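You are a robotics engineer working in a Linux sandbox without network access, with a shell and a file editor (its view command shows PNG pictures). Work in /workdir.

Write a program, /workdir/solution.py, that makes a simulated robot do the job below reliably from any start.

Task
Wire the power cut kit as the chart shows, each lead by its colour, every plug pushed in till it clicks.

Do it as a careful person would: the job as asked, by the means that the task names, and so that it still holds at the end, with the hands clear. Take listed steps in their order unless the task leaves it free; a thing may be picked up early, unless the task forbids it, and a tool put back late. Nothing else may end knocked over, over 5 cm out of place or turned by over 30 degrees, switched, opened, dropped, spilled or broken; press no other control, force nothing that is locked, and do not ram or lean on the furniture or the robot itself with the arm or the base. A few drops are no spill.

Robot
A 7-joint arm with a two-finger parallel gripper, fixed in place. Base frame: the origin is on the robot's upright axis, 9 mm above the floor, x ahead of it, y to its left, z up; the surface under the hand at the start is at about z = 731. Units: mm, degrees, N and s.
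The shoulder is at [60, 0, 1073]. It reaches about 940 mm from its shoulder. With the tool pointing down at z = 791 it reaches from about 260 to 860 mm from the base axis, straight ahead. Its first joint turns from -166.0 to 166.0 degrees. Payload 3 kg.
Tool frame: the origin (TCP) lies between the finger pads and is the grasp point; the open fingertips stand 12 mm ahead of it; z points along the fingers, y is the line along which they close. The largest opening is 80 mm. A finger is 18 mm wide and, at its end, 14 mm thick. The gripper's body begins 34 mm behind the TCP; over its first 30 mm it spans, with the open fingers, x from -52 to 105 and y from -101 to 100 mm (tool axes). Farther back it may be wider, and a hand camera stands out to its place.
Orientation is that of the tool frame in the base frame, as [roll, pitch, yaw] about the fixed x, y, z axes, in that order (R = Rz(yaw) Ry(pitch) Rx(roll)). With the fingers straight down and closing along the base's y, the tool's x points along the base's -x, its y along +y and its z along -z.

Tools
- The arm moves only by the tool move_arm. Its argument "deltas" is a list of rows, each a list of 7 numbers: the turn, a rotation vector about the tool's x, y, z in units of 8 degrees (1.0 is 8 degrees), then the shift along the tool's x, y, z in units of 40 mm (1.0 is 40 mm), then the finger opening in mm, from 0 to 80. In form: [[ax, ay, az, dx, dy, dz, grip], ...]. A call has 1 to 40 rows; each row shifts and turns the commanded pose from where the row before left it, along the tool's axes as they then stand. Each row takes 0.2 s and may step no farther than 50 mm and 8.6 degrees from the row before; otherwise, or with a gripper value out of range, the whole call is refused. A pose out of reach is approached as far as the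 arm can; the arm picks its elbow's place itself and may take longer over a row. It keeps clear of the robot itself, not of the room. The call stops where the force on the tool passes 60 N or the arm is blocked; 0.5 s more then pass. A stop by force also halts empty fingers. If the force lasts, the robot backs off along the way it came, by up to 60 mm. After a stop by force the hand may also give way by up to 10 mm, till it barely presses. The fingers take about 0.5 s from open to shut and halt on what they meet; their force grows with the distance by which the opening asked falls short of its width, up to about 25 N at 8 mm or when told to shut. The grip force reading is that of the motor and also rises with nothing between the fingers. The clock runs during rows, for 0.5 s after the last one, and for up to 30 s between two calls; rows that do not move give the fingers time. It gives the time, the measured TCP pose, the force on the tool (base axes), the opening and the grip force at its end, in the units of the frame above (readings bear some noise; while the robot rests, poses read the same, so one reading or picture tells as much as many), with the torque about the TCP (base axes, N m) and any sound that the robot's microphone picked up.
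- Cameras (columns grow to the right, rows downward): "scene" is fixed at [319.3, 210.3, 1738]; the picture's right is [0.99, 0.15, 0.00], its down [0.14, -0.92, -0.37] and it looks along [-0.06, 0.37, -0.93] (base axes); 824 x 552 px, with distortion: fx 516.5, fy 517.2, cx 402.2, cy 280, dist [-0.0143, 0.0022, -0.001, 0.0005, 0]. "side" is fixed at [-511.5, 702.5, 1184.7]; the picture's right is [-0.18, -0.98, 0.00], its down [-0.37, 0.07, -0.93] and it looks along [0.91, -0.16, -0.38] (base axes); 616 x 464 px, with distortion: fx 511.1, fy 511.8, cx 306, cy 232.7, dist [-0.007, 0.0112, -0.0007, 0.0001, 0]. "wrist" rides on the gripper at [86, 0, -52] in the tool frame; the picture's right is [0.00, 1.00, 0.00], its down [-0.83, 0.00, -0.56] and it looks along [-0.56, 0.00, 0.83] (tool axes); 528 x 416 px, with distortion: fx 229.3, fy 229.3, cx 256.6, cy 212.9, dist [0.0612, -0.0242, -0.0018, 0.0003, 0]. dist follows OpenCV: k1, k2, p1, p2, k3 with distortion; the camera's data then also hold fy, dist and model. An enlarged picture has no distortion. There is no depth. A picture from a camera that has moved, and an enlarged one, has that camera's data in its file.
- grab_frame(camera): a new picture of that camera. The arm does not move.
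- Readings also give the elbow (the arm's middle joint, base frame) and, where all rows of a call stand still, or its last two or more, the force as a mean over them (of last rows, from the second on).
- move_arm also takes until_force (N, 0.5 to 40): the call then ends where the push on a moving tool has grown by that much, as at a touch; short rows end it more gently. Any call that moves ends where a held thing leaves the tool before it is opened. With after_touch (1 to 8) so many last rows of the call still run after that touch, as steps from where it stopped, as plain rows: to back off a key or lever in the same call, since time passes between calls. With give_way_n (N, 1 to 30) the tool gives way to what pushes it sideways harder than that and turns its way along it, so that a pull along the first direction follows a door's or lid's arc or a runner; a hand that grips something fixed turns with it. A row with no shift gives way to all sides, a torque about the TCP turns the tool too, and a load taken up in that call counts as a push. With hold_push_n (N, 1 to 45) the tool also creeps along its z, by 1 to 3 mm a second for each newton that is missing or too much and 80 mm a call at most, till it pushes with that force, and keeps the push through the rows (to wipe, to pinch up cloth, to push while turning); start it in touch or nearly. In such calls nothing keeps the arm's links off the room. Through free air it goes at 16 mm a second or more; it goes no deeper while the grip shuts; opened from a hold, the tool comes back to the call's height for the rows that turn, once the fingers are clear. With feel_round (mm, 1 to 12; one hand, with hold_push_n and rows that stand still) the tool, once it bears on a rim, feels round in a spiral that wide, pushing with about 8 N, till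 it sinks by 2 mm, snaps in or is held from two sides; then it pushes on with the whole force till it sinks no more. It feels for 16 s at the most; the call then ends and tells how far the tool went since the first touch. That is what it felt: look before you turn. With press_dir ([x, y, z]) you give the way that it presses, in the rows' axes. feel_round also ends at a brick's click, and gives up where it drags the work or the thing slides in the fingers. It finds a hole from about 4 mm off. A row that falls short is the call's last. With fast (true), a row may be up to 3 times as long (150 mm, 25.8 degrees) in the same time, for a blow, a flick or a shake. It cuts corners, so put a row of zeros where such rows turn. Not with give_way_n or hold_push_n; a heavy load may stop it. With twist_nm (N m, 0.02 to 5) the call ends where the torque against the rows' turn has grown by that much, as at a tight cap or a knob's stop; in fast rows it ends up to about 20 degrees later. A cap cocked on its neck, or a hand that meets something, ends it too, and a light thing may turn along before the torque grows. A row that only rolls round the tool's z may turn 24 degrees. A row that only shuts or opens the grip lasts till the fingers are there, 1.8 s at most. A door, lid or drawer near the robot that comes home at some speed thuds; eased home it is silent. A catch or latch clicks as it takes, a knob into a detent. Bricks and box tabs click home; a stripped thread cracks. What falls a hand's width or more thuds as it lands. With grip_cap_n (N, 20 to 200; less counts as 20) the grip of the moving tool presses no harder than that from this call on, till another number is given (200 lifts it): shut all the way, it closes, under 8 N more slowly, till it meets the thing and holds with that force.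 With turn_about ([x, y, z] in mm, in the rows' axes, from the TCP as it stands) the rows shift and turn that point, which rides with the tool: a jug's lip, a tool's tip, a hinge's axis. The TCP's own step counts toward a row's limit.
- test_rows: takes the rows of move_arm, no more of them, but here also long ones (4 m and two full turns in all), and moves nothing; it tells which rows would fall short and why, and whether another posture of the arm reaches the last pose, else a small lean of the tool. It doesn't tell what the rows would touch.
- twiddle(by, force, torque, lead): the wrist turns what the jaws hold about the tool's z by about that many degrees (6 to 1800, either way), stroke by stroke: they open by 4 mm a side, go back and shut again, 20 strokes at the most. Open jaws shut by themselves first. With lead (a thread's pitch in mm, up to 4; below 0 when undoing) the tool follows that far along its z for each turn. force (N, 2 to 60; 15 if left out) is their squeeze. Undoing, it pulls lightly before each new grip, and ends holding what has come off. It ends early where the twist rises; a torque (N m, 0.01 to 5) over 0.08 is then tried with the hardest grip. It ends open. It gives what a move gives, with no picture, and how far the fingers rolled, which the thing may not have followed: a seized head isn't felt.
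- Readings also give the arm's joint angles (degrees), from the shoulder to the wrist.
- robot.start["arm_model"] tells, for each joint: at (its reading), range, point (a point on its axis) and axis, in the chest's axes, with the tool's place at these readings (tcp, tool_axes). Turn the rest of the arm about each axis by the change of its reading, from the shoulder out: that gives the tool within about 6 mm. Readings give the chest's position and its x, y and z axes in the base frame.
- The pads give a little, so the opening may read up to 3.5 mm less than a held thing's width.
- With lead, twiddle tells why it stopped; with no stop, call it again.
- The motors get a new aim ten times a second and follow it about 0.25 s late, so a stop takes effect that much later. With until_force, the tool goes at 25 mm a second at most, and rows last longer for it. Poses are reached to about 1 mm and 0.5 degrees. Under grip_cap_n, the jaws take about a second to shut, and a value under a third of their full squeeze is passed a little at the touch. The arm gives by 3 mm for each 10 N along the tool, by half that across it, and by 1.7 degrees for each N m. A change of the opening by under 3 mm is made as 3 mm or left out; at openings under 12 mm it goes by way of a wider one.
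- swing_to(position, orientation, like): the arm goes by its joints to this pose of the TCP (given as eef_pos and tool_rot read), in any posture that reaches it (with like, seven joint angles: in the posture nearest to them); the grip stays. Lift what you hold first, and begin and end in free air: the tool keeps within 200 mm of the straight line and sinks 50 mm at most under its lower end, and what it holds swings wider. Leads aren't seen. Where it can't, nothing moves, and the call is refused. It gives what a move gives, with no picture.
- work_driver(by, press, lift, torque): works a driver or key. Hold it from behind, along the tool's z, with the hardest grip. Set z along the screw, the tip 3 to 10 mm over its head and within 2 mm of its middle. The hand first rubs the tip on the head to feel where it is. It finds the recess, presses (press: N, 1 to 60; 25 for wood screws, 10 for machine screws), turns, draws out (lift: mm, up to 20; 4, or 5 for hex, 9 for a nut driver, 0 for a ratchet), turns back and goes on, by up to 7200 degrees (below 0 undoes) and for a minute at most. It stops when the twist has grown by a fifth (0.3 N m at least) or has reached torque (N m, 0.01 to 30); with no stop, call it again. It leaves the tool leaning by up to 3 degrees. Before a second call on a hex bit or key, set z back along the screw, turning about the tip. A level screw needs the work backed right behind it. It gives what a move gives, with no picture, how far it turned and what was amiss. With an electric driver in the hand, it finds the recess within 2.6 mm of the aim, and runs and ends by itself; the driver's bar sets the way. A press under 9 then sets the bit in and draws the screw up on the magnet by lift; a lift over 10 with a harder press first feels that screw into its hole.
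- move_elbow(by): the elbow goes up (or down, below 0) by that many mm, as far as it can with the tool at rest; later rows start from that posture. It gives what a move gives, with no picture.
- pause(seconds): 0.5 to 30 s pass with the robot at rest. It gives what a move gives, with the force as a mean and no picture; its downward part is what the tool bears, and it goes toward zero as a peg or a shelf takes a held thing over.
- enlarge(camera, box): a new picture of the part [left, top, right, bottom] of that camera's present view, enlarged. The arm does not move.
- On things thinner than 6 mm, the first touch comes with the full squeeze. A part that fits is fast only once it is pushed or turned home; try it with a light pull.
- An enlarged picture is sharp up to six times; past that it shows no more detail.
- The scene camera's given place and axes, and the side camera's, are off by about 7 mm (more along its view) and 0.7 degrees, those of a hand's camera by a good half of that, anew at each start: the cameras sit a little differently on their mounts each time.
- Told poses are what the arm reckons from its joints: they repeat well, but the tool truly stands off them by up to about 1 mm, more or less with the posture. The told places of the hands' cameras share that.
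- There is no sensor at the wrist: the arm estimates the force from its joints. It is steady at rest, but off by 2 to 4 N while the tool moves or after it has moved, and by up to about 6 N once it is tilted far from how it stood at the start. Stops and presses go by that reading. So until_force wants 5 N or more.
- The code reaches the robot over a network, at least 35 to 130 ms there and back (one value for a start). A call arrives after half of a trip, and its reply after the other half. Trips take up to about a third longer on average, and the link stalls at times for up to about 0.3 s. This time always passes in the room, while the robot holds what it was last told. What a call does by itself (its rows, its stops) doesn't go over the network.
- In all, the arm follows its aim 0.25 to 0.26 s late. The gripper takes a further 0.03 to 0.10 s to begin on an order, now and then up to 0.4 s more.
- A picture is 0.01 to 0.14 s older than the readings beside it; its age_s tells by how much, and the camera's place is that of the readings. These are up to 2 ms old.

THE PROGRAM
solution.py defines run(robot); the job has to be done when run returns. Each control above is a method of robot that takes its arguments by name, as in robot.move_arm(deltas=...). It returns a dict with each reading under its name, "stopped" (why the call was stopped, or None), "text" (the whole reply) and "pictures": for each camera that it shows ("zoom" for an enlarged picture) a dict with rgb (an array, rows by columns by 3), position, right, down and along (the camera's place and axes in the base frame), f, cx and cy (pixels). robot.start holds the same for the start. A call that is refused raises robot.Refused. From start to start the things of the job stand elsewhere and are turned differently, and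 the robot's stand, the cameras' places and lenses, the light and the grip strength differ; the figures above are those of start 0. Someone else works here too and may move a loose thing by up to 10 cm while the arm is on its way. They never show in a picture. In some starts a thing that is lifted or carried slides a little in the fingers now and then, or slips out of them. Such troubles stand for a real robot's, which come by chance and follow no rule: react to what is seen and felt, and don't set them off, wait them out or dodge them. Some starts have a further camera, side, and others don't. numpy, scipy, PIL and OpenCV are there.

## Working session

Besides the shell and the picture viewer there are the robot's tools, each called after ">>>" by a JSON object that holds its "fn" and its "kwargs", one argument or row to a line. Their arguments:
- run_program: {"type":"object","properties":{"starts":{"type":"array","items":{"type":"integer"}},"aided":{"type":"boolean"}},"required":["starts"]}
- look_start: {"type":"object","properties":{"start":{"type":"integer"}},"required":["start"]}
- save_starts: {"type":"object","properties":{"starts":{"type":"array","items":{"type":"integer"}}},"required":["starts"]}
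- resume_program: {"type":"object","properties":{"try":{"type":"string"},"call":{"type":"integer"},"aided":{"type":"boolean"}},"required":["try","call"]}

Start 0 reads:
clock: 0.0
eef_pos: [31.5, 554.0, 1020.4]
tool_rot: [-180.0, 0.0, -180.0]
force: [0.0, 0.0, 0.0]
moment: [0.0, 0.0, 0.0]
opening: 80.1
grip_force: 0.1
joint angles: [92.8, 4.3, 0.1, 121.0, 0.0, 54.7, 93.0]
elbow: [54.9, 106.1, 1381.9]
chest position: [0.2, -0.0, 1073.0]
chest axes: [[1.0, -0.0001, 0.0], [0.0001, 1.0, 0.0], [0.0, 0.0, 1.0]]
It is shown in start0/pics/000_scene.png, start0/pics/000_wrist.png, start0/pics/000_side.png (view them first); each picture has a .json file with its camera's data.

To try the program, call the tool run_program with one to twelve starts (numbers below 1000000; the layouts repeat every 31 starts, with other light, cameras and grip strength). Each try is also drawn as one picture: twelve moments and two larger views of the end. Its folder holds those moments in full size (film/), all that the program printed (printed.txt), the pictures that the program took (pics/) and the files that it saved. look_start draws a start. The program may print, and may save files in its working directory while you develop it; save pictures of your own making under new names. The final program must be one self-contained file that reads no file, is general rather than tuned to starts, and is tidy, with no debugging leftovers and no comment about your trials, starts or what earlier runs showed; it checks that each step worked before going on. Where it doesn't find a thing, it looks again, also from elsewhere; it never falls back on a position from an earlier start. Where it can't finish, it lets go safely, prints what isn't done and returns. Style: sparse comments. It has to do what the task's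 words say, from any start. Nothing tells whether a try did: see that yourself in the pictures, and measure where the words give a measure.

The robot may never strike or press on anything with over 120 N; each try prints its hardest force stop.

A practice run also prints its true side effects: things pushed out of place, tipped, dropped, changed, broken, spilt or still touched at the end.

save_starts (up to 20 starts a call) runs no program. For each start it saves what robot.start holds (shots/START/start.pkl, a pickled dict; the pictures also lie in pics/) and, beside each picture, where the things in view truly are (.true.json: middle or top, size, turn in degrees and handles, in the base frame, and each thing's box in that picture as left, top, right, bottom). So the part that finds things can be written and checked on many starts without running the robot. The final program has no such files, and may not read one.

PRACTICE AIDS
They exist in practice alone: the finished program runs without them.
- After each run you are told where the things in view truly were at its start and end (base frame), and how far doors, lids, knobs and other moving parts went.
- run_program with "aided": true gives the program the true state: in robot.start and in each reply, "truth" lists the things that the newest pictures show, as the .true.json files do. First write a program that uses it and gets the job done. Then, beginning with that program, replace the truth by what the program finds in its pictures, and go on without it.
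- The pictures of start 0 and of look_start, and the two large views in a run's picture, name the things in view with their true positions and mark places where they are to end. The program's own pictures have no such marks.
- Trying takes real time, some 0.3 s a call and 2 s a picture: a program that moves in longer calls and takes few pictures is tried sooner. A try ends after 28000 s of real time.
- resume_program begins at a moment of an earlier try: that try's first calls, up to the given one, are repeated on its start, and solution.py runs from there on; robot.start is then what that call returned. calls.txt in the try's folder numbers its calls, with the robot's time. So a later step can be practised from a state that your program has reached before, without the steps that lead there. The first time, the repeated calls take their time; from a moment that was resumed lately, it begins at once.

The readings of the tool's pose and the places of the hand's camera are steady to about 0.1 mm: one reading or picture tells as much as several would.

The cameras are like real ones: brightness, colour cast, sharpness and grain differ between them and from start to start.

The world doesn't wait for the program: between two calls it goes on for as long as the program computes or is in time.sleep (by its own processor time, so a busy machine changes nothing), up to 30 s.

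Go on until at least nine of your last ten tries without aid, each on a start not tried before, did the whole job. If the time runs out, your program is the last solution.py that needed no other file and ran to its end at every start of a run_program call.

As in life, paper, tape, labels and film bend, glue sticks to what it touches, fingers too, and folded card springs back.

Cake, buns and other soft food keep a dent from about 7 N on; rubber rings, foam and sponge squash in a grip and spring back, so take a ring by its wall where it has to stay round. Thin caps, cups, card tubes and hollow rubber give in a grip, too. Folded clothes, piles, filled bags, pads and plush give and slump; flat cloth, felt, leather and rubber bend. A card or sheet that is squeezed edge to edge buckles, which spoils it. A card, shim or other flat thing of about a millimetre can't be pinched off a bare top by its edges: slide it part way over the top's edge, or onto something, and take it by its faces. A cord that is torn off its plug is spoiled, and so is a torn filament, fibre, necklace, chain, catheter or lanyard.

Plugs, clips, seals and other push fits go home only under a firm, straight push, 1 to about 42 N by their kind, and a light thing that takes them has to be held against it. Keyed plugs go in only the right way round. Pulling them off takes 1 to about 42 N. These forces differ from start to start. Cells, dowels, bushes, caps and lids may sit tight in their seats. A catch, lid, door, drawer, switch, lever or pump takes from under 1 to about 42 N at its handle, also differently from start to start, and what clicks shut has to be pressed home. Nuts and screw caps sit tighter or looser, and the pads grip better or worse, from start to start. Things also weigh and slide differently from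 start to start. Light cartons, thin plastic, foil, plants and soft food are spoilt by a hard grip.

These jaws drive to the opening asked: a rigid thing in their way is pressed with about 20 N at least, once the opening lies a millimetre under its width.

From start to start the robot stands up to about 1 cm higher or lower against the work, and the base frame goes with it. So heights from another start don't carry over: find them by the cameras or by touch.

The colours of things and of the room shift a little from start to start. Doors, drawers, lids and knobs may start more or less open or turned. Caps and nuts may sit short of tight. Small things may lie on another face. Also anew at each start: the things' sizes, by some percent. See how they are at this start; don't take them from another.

```bash
cd /workdir; ls -laR . | head -50; cat start0/pics/*.json; nproc; free -g; python3 -V
```

```text
.:
total 16
drwxr-xr-x  4 agent agent 4096 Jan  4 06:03 .
drwxr-xr-x 22 root  root  4096 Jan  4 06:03 ..
drwxr-xr-x  2 agent agent 4096 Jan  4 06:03 pics
drwxr-xr-x  3 agent agent 4096 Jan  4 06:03 start0

./pics:
total 8
drwxr-xr-x 2 agent agent 4096 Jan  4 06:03 .
drwxr-xr-x 4 agent agent 4096 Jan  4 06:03 ..

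./start0:
total 12
drwxr-xr-x 3 agent agent 4096 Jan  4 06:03 .
drwxr-xr-x 4 agent agent 4096 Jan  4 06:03 ..
drwxr-xr-x 2 agent agent 4096 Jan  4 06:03 pics

./start0/pics:
total 1532
drwxr-xr-x 2 agent agent   4096 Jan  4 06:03 .
drwxr-xr-x 3 agent agent   4096 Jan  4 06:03 ..
-rw-r--r-- 1 agent agent    271 Jan  1  1970 000_scene.json
-rw-r--r-- 1 agent agent 708862 Jan  1  1970 000_scene.png
-rw-r--r-- 1 agent agent    274 Jan  1  1970 000_side.json
-rw-r--r-- 1 agent agent 467146 Jan  1  1970 000_side.png
-rw-r--r-- 1 agent agent    271 Jan  1  1970 000_wrist.json
-rw-r--r-- 1 agent agent 361857 Jan  1  1970 000_wrist.png
{"position": [319.3, 210.3, 1738.0], "right": [0.9885, 0.151, 0.0], "down": [0.1401, -0.9175, -0.3723], "along": [-0.0562, 0.368, -0.9281], "f": 516.5, "cx": 402.2, "cy": 280.0, "fy": 517.2, "dist": [-0.0143, 0.0022, -0.001, 0.0005, 0], "model": "radial", "age_s": 0.017}{"position": [-511.5, 702.5, 1184.7], "right": [-0.1753, -0.9845, 0.0], "down": [-0.3708, 0.066, -0.9263], "along": [0.912, -0.1624, -0.3767], "f": 511.1, "cx": 306.0, "cy": 232.7, "fy": 511.8, "dist": [-0.007, 0.0112, -0.0007, 0.0001, 0], "model": "radial", "age_s": 0.035}{"position": [-55.0, 553.7, 1071.7], "right": [0.0021, 1.0, -0.0], "down": [0.8278, -0.0017, 0.5609], "along": [0.5609, -0.0012, -0.8278], "f": 229.3, "cx": 256.6, "cy": 212.9, "fy": 229.3, "dist": [0.0612, -0.0242, -0.0018, 0.0003, 0], "model": "radial", "age_s": 0.039}2
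               total        used        free      shared  buff/cache   available
Mem:               3           0           3           0           0           3
Swap:              0           0           0
Python 3.13.15
```

View /workdir/start0/pics/000_scene.png

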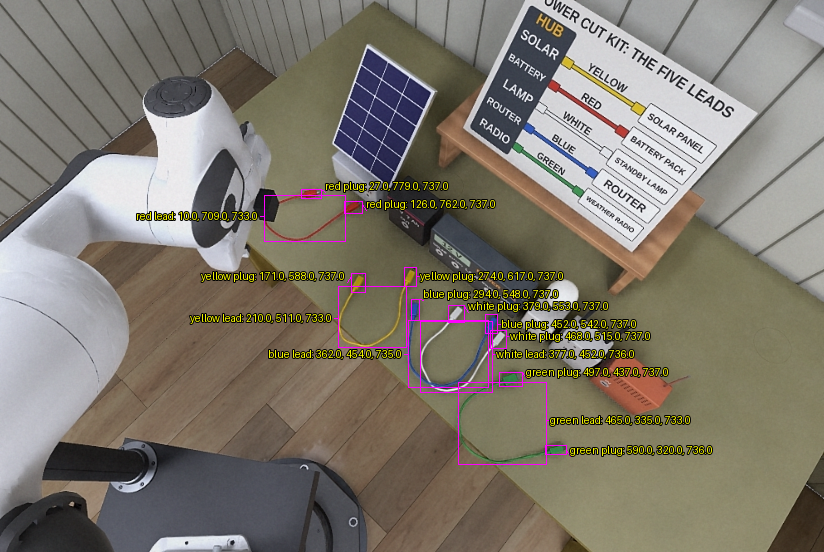

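View /workdir/start0/pics/000_wrist.png

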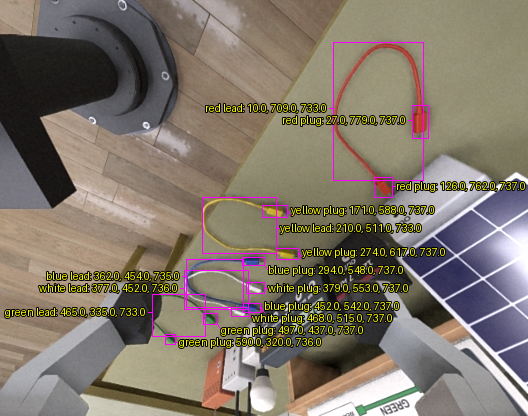

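View /workdir/start0/pics/000_side.png

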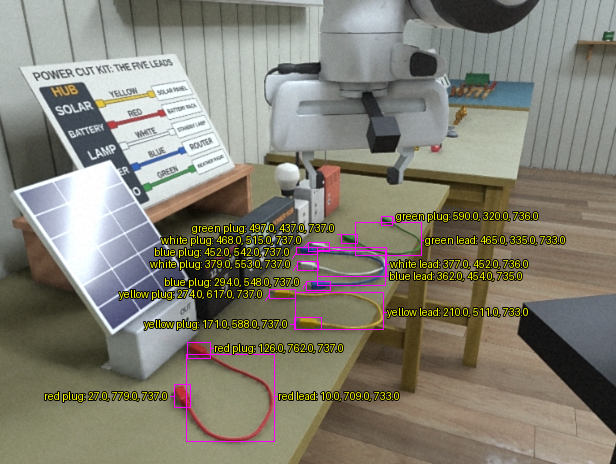

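>>> {"fn": "save_starts", "kwargs": {
  "starts": [0,1,2,3,4,5,6,7,8,9,10,11]
}}

```text
shots/0: start.pkl, pics/000_scene.true.json, pics/000_wrist.true.json, pics/000_side.true.json
shots/1: start.pkl, pics/000_scene.true.json, pics/000_wrist.true.json, pics/000_side.true.json
shots/2: start.pkl, pics/000_scene.true.json, pics/000_wrist.true.json, pics/000_side.true.json
shots/3: start.pkl, pics/000_scene.true.json, pics/000_wrist.true.json, pics/000_side.true.json
shots/4: start.pkl, pics/000_scene.true.json, pics/000_wrist.true.json, pics/000_side.true.json
shots/5: start.pkl, pics/000_scene.true.json, pics/000_wrist.true.json, pics/000_side.true.json
shots/6: start.pkl, pics/000_scene.true.json, pics/000_wrist.true.json, pics/000_side.true.json
shots/7: start.pkl, pics/000_scene.true.json, pics/000_wrist.true.json, pics/000_side.true.json
shots/8: start.pkl, pics/000_scene.true.json, pics/000_wrist.true.json, pics/000_side.true.json
shots/9: start.pkl, pics/000_scene.true.json, pics/000_wrist.true.json, pics/000_side.true.json
shots/10: start.pkl, pics/000_scene.true.json, pics/000_wrist.true.json, pics/000_side.true.json
shots/11: start.pkl, pics/000_scene.true.json, pics/000_wrist.true.json, pics/000_side.true.json
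```

>>> {"fn": "look_start", "kwargs": {
  "start": 1
}}

```text
clock: 0.0
eef_pos: [86.2, 518.7, 1082.8]
tool_rot: [-179.9, -0.1, 179.9]
force: [0.0, 0.0, 0.0]
moment: [0.0, 0.0, 0.0]
opening: 80.0
grip_force: 0.0
joint angles: [71.3, -5.4, 15.4, 122.9, 1.7, 62.5, 85.9]
elbow: [55.0, 54.1, 1395.0]
chest position: [-0.2, -0.2, 1072.9]
chest axes: [[1.0, -0.0003, 0.0], [0.0003, 1.0, 0.0], [0.0, 0.0, 1.0]]
pictures: runs/002_start1/pics/000_scene.png, runs/002_start1/pics/000_wrist.png, runs/002_start1/pics/000_side.png
```

```bash
cd /workdir; cat shots/0/pics/000_scene.true.json; echo; cat shots/0/pics/000_side.true.json; ls shots/0/pics; python3 -c "
import pickle
d=pickle.load(open('shots/0/start.pkl','rb'))
for k,v in d.items():
    if k=='pictures':
        for c,p in v.items(): print(c,{a:(b if a!='rgb' else b.shape) for a,b in p.items()})
    else: print(k,v)
"; pip list 2>/dev/null; fc-list | head
```

```text
{"time_s": 0.0, "things": [{"name": "yellow lead", "centre": [210.0, 511.0, 733.0], "corners": [[164.0, 569.0, 737.0], [160.0, 471.0, 732.0], [235.0, 473.0, 733.0], [269.0, 597.0, 737.0]], "top_z": 737.0, "box": [338, 286, 406, 347]}, {"name": "yellow plug", "centre": [171.0, 588.0, 737.0], "size": [13.0, 12.0, 45.0], "yaw": -19.0, "tilt": 90, "foot_top_z": [731.0, 743.0], "box": [351, 273, 365, 292]}, {"name": "yellow plug", "centre": [274.0, 617.0, 737.0], "size": [13.0, 12.0, 45.0], "yaw": -16.0, "tilt": 90, "foot_top_z": [731.0, 743.0], "box": [404, 267, 416, 286]}, {"name": "red lead", "centre": [10.0, 709.0, 733.0], "corners": [[-35.0, 750.0, 733.0], [-55.0, 695.0, 733.0], [41.0, 673.0, 733.0], [111.0, 748.0, 737.0]], "top_z": 737.0, "box": [264, 195, 345, 241]}, {"name": "red plug", "centre": [27.0, 779.0, 737.0], "size": [13.0, 12.0, 45.0], "yaw":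 -68.0, "tilt": 90, "foot_top_z": [731.0, 743.0], "box": [301, 189, 321, 198]}, {"name": "red plug", "centre": [126.0, 762.0, 737.0], "size": [13.0, 12.0, 45.0], "yaw": -46.0, "tilt": 90, "foot_top_z": [731.0, 743.0], "box": [344, 201, 362, 213]}, {"name": "white lead", "centre": [377.0, 452.0, 736.0], "corners": [[368.0, 536.0, 737.0], [325.0, 440.0, 737.0], [391.0, 401.0, 738.0], [457.0, 497.0, 737.0]], "top_z": 738.0, "box": [420, 321, 492, 392]}, {"name": "white plug", "centre": [379.0, 553.0, 737.0], "size": [13.0, 12.0, 45.0], "yaw": -31.0, "tilt": 90, "foot_top_z": [731.0, 743.0], "box": [448, 305, 464, 322]}, {"name": "white plug", "centre": [468.0, 515.0, 737.0], "size": [13.0, 12.0, 45.0], "yaw": -31.0, "tilt": 90, "foot_top_z": [731.0, 743.0], "box": [490, 330, 506, 348]}, {"name": "blue lead", "centre": [362.0, 454.0, 735.0], "corners": [[294.0, 527.0, 737.0], [311.0, 425.0, 736.0], [400.0, 419.0, 735.0], [444.0, 523.0, 737.0]], "top_z": 738.0, "box": [408, 320, 488, 387]}, {"name": "blue plug", "centre": [294.0, 548.0, 737.0], "size": [13.0, 12.0, 45.0], "yaw": 0.0, "tilt": 90, "foot_top_z": [731.0, 743.0], "box": [411, 299, 419, 320]}, {"name": "blue plug", "centre": [452.0, 542.0, 737.0], "size": [13.0, 12.0, 45.0], "yaw": -20.0, "tilt": 90, "foot_top_z": [731.0, 743.0], "box": [485, 314, 497, 333]}, {"name": "green lead", "centre": [465.0, 335.0, 733.0], "corners": [[409.0, 355.0, 733.0], [473.0, 283.0, 733.0], [574.0, 314.0, 736.0], [479.0, 427.0, 737.0]], "top_z": 737.0, "box": [458, 382, 546, 464]}, {"name": "green plug", "centre": [497.0, 437.0, 737.0], "size": [17.0, 12.0, 45.0], "yaw": -62.0, "tilt": 90, "foot_top_z": [731.0, 743.0], "box": [499, 372, 522, 386]}, {"name": "green plug", "centre": [590.0, 320.0, 736.0], "size": [12.0, 11.0, 40.0], "yaw":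 -68.0, "tilt": 90, "foot_top_z": [731.0, 742.0], "box": [545, 445, 566, 454]}]}
{"time_s": 0.0, "things": [{"name": "yellow lead", "centre": [210.0, 511.0, 733.0], "corners": [[164.0, 569.0, 737.0], [160.0, 471.0, 732.0], [235.0, 473.0, 733.0], [269.0, 597.0, 737.0]], "top_z": 737.0, "box": [295, 292, 383, 329]}, {"name": "yellow plug", "centre": [171.0, 588.0, 737.0], "size": [13.0, 12.0, 45.0], "yaw": -19.0, "tilt": 90, "foot_top_z": [731.0, 743.0], "box": [294, 317, 321, 329]}, {"name": "yellow plug", "centre": [274.0, 617.0, 737.0], "size": [13.0, 12.0, 45.0], "yaw": -16.0, "tilt": 90, "foot_top_z": [731.0, 743.0], "box": [269, 289, 295, 298]}, {"name": "red lead", "centre": [10.0, 709.0, 733.0], "corners": [[-35.0, 750.0, 733.0], [-55.0, 695.0, 733.0], [41.0, 673.0, 733.0], [111.0, 748.0, 737.0]], "top_z": 737.0, "box": [186, 354, 274, 441]}, {"name": "red plug", "centre": [27.0, 779.0, 737.0], "size": [13.0, 12.0, 45.0], "yaw": -68.0, "tilt": 90, "foot_top_z": [731.0, 743.0], "box": [174, 384, 190, 407]}, {"name": "red plug", "centre": [126.0, 762.0, 737.0], "size": [13.0, 12.0, 45.0], "yaw": -46.0, "tilt": 90, "foot_top_z": [731.0, 743.0], "box": [187, 342, 210, 358]}, {"name": "white lead", "centre": [377.0, 452.0, 736.0], "corners": [[368.0, 536.0, 737.0], [325.0, 440.0, 737.0], [391.0, 401.0, 738.0], [457.0, 497.0, 737.0]], "top_z": 738.0, "box": [317, 247, 386, 276]}, {"name": "white plug", "centre": [379.0, 553.0, 737.0], "size": [13.0, 12.0, 45.0], "yaw": -31.0, "tilt": 90, "foot_top_z": [731.0, 743.0], "box": [297, 261, 318, 270]}, {"name": "white plug", "centre": [468.0, 515.0, 737.0], "size": [13.0, 12.0, 45.0], "yaw": -31.0, "tilt": 90, "foot_top_z": [731.0, 743.0], "box": [308, 242, 329, 251]}, {"name": "blue lead", "centre": [362.0, 454.0, 735.0], "corners":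 [[294.0, 527.0, 737.0], [311.0, 425.0, 736.0], [400.0, 419.0, 735.0], [444.0, 523.0, 737.0]], "top_z": 738.0, "box": [317, 250, 385, 285]}, {"name": "blue plug", "centre": [294.0, 548.0, 737.0], "size": [13.0, 12.0, 45.0], "yaw": 0.0, "tilt": 90, "foot_top_z": [731.0, 743.0], "box": [306, 281, 330, 290]}, {"name": "blue plug", "centre": [452.0, 542.0, 737.0], "size": [13.0, 12.0, 45.0], "yaw": -20.0, "tilt": 90, "foot_top_z": [731.0, 743.0], "box": [296, 247, 317, 254]}, {"name": "green lead", "centre": [465.0, 335.0, 733.0], "corners": [[409.0, 355.0, 733.0], [473.0, 283.0, 733.0], [574.0, 314.0, 736.0], [479.0, 427.0, 737.0]], "top_z": 737.0, "box": [355, 222, 421, 255]}, {"name": "green plug", "centre": [497.0, 437.0, 737.0], "size": [17.0, 12.0, 45.0], "yaw": -62.0, "tilt": 90, "foot_top_z": [731.0, 743.0], "box": [341, 234, 357, 243]}, {"name": "green plug", "centre": [590.0, 320.0, 736.0], "size": [12.0, 11.0, 40.0], "yaw": -68.0, "tilt": 90, "foot_top_z": [731.0, 742.0], "box": [381, 216, 392, 225]}]}000_scene.json
000_scene.png
000_scene.true.json
000_side.json
000_side.png
000_side.true.json
000_wrist.json
000_wrist.png
000_wrist.true.json
stopped None
text clock: 0.0
eef_pos: [31.5, 554.0, 1020.4]
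tool_rot: [-180.0, 0.0, -180.0]
force: [0.0, 0.0, 0.0]
moment: [0.0, 0.0, 0.0]
opening: 80.1
grip_force: 0.1
joint angles: [92.8, 4.3, 0.1, 121.0, 0.0, 54.7, 93.0]
elbow: [54.9, 106.1, 1381.9]
chest position: [0.2, -0.0, 1073.0]
chest axes: [[1.0, -0.0001, 0.0], [0.0001, 1.0, 0.0], [0.0, 0.0, 1.0]]
clock 0.0
eef_pos [31.5, 554.0, 1020.4]
tool_rot [-180.0, 0.0, -180.0]
force [0.0, 0.0, 0.0]
moment [0.0, 0.0, 0.0]
opening 80.1
grip_force 0.1
joint angles [92.8, 4.3, 0.1, 121.0, 0.0, 54.7, 93.0]
elbow [54.9, 106.1, 1381.9]
chest position [0.2, -0.0, 1073.0]
chest axes [[1.0, -0.0001, 0.0], [0.0001, 1.0, 0.0], [0.0, 0.0, 1.0]]
scene {'position': array([ 319.3,  210.3, 1738. ]), 'right': array([0.9885, 0.151 , 0.    ]), 'down': array([ 0.1401, -0.9175, -0.3723]), 'along': array([-0.0562,  0.368 , -0.9281]), 'f': 516.5, 'cx': 402.2, 'cy': 280.0, 'fy': 517.2, 'dist': array([-0.0143,  0.0022, -0.001 ,  0.0005,  0.    ]), 'model': 'radial', 'age_s': 0.017, 'rgb': (552, 824, 3)}
wrist {'position': array([ -55. ,  553.7, 1071.7]), 'right': array([ 0.0021,  1.    , -0.    ]), 'down': array([ 0.8278, -0.0017,  0.5609]), 'along': array([ 0.5609, -0.0012, -0.8278]), 'f': 229.3, 'cx': 256.6, 'cy': 212.9, 'fy': 229.3, 'dist': array([ 0.0612, -0.0242, -0.0018,  0.0003,  0.    ]), 'model': 'radial', 'age_s': 0.039, 'rgb': (416, 528, 3)}
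side {'position': array([-511.5,  702.5, 1184.7]), 'right': array([-0.1753, -0.9845,  0.    ]), 'down': array([-0.3708,  0.066 , -0.9263]), 'along': array([ 0.912 , -0.1624, -0.3767]), 'f': 511.1, 'cx': 306.0, 'cy': 232.7, 'fy': 511.8, 'dist': array([-0.007 ,  0.0112, -0.0007,  0.0001,  0.    ]), 'model': 'radial', 'age_s': 0.035, 'rgb': (464, 616, 3)}
arm_model {'at': [92.84, 4.25, 0.11, 121.02, -0.01, 54.75, 92.99], 'range': [[-164.0, 164.0], [-99.0, 99.0], [-164.0, 164.0], [6.0, 174.0], [-164.0, 164.0], [-33.0, 179.0], [-209.0, 119.0]], 'point': [[60.0, 0.0, 0.0], [60.0, 0.0, 0.0], [58.8, 23.4, 315.1], [54.6, 105.6, 309.0], [35.9, 466.2, 154.6], [35.9, 466.2, 154.6], [31.4, 554.1, 47.6]], 'axis': [[0.0, 0.0, 1.0], [-0.9988, -0.0496, 0.0], [-0.0037, 0.0741, 0.9972], [-0.9987, -0.0516, 0.0001], [-0.0422, 0.8153, -0.5775], [-0.9987, -0.0517, 0.0], [0.0, -0.0003, -1.0]], 'slides': [False, False, False, False, False, False, False], 'tcp': [31.4, 554.0, -52.4], 'tool_axes': [[-1.0, 0.0005, 0.0], [0.0005, 1.0, -0.0003], [0.0, -0.0003, -1.0]]}bash: fc-list: command not found
```

>>> {"fn": "save_starts", "kwargs": {
  "starts": [12,13,14,15,16,17,18,19,20,21,22,23,24,25,26,27,28,29,30]
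}}

```text
shots/12: start.pkl, pics/000_scene.true.json, pics/000_wrist.true.json, pics/000_side.true.json
shots/13: start.pkl, pics/000_scene.true.json, pics/000_wrist.true.json, pics/000_side.true.json
shots/14: start.pkl, pics/000_scene.true.json, pics/000_wrist.true.json, pics/000_side.true.json
shots/15: start.pkl, pics/000_scene.true.json, pics/000_wrist.true.json, pics/000_side.true.json
shots/16: start.pkl, pics/000_scene.true.json, pics/000_wrist.true.json, pics/000_side.true.json
shots/17: start.pkl, pics/000_scene.true.json, pics/000_wrist.true.json, pics/000_side.true.json
shots/18: start.pkl, pics/000_scene.true.json, pics/000_wrist.true.json, pics/000_side.true.json
shots/19: start.pkl, pics/000_scene.true.json, pics/000_wrist.true.json, pics/000_side.true.json
shots/20: start.pkl, pics/000_scene.true.json, pics/000_wrist.true.json, pics/000_side.true.json
shots/21: start.pkl, pics/000_scene.true.json, pics/000_wrist.true.json, pics/000_side.true.json
shots/22: start.pkl, pics/000_scene.true.json, pics/000_wrist.true.json, pics/000_side.true.json
shots/23: start.pkl, pics/000_scene.true.json, pics/000_wrist.true.json, pics/000_side.true.json
shots/24: start.pkl, pics/000_scene.true.json, pics/000_wrist.true.json, pics/000_side.true.json
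shots/25: start.pkl, pics/000_scene.true.json, pics/000_wrist.true.json, pics/000_side.true.json
shots/26: start.pkl, pics/000_scene.true.json, pics/000_wrist.true.json, pics/000_side.true.json
shots/27: start.pkl, pics/000_scene.true.json, pics/000_wrist.true.json, pics/000_side.true.json
shots/28: start.pkl, pics/000_scene.true.json, pics/000_wrist.true.json, pics/000_side.true.json
shots/29: start.pkl, pics/000_scene.true.json, pics/000_wrist.true.json, pics/000_side.true.json
shots/30: start.pkl, pics/000_scene.true.json, pics/000_wrist.true.json, pics/000_side.true.json
```

View /workdir/runs/002_start1/pics/000_scene.png

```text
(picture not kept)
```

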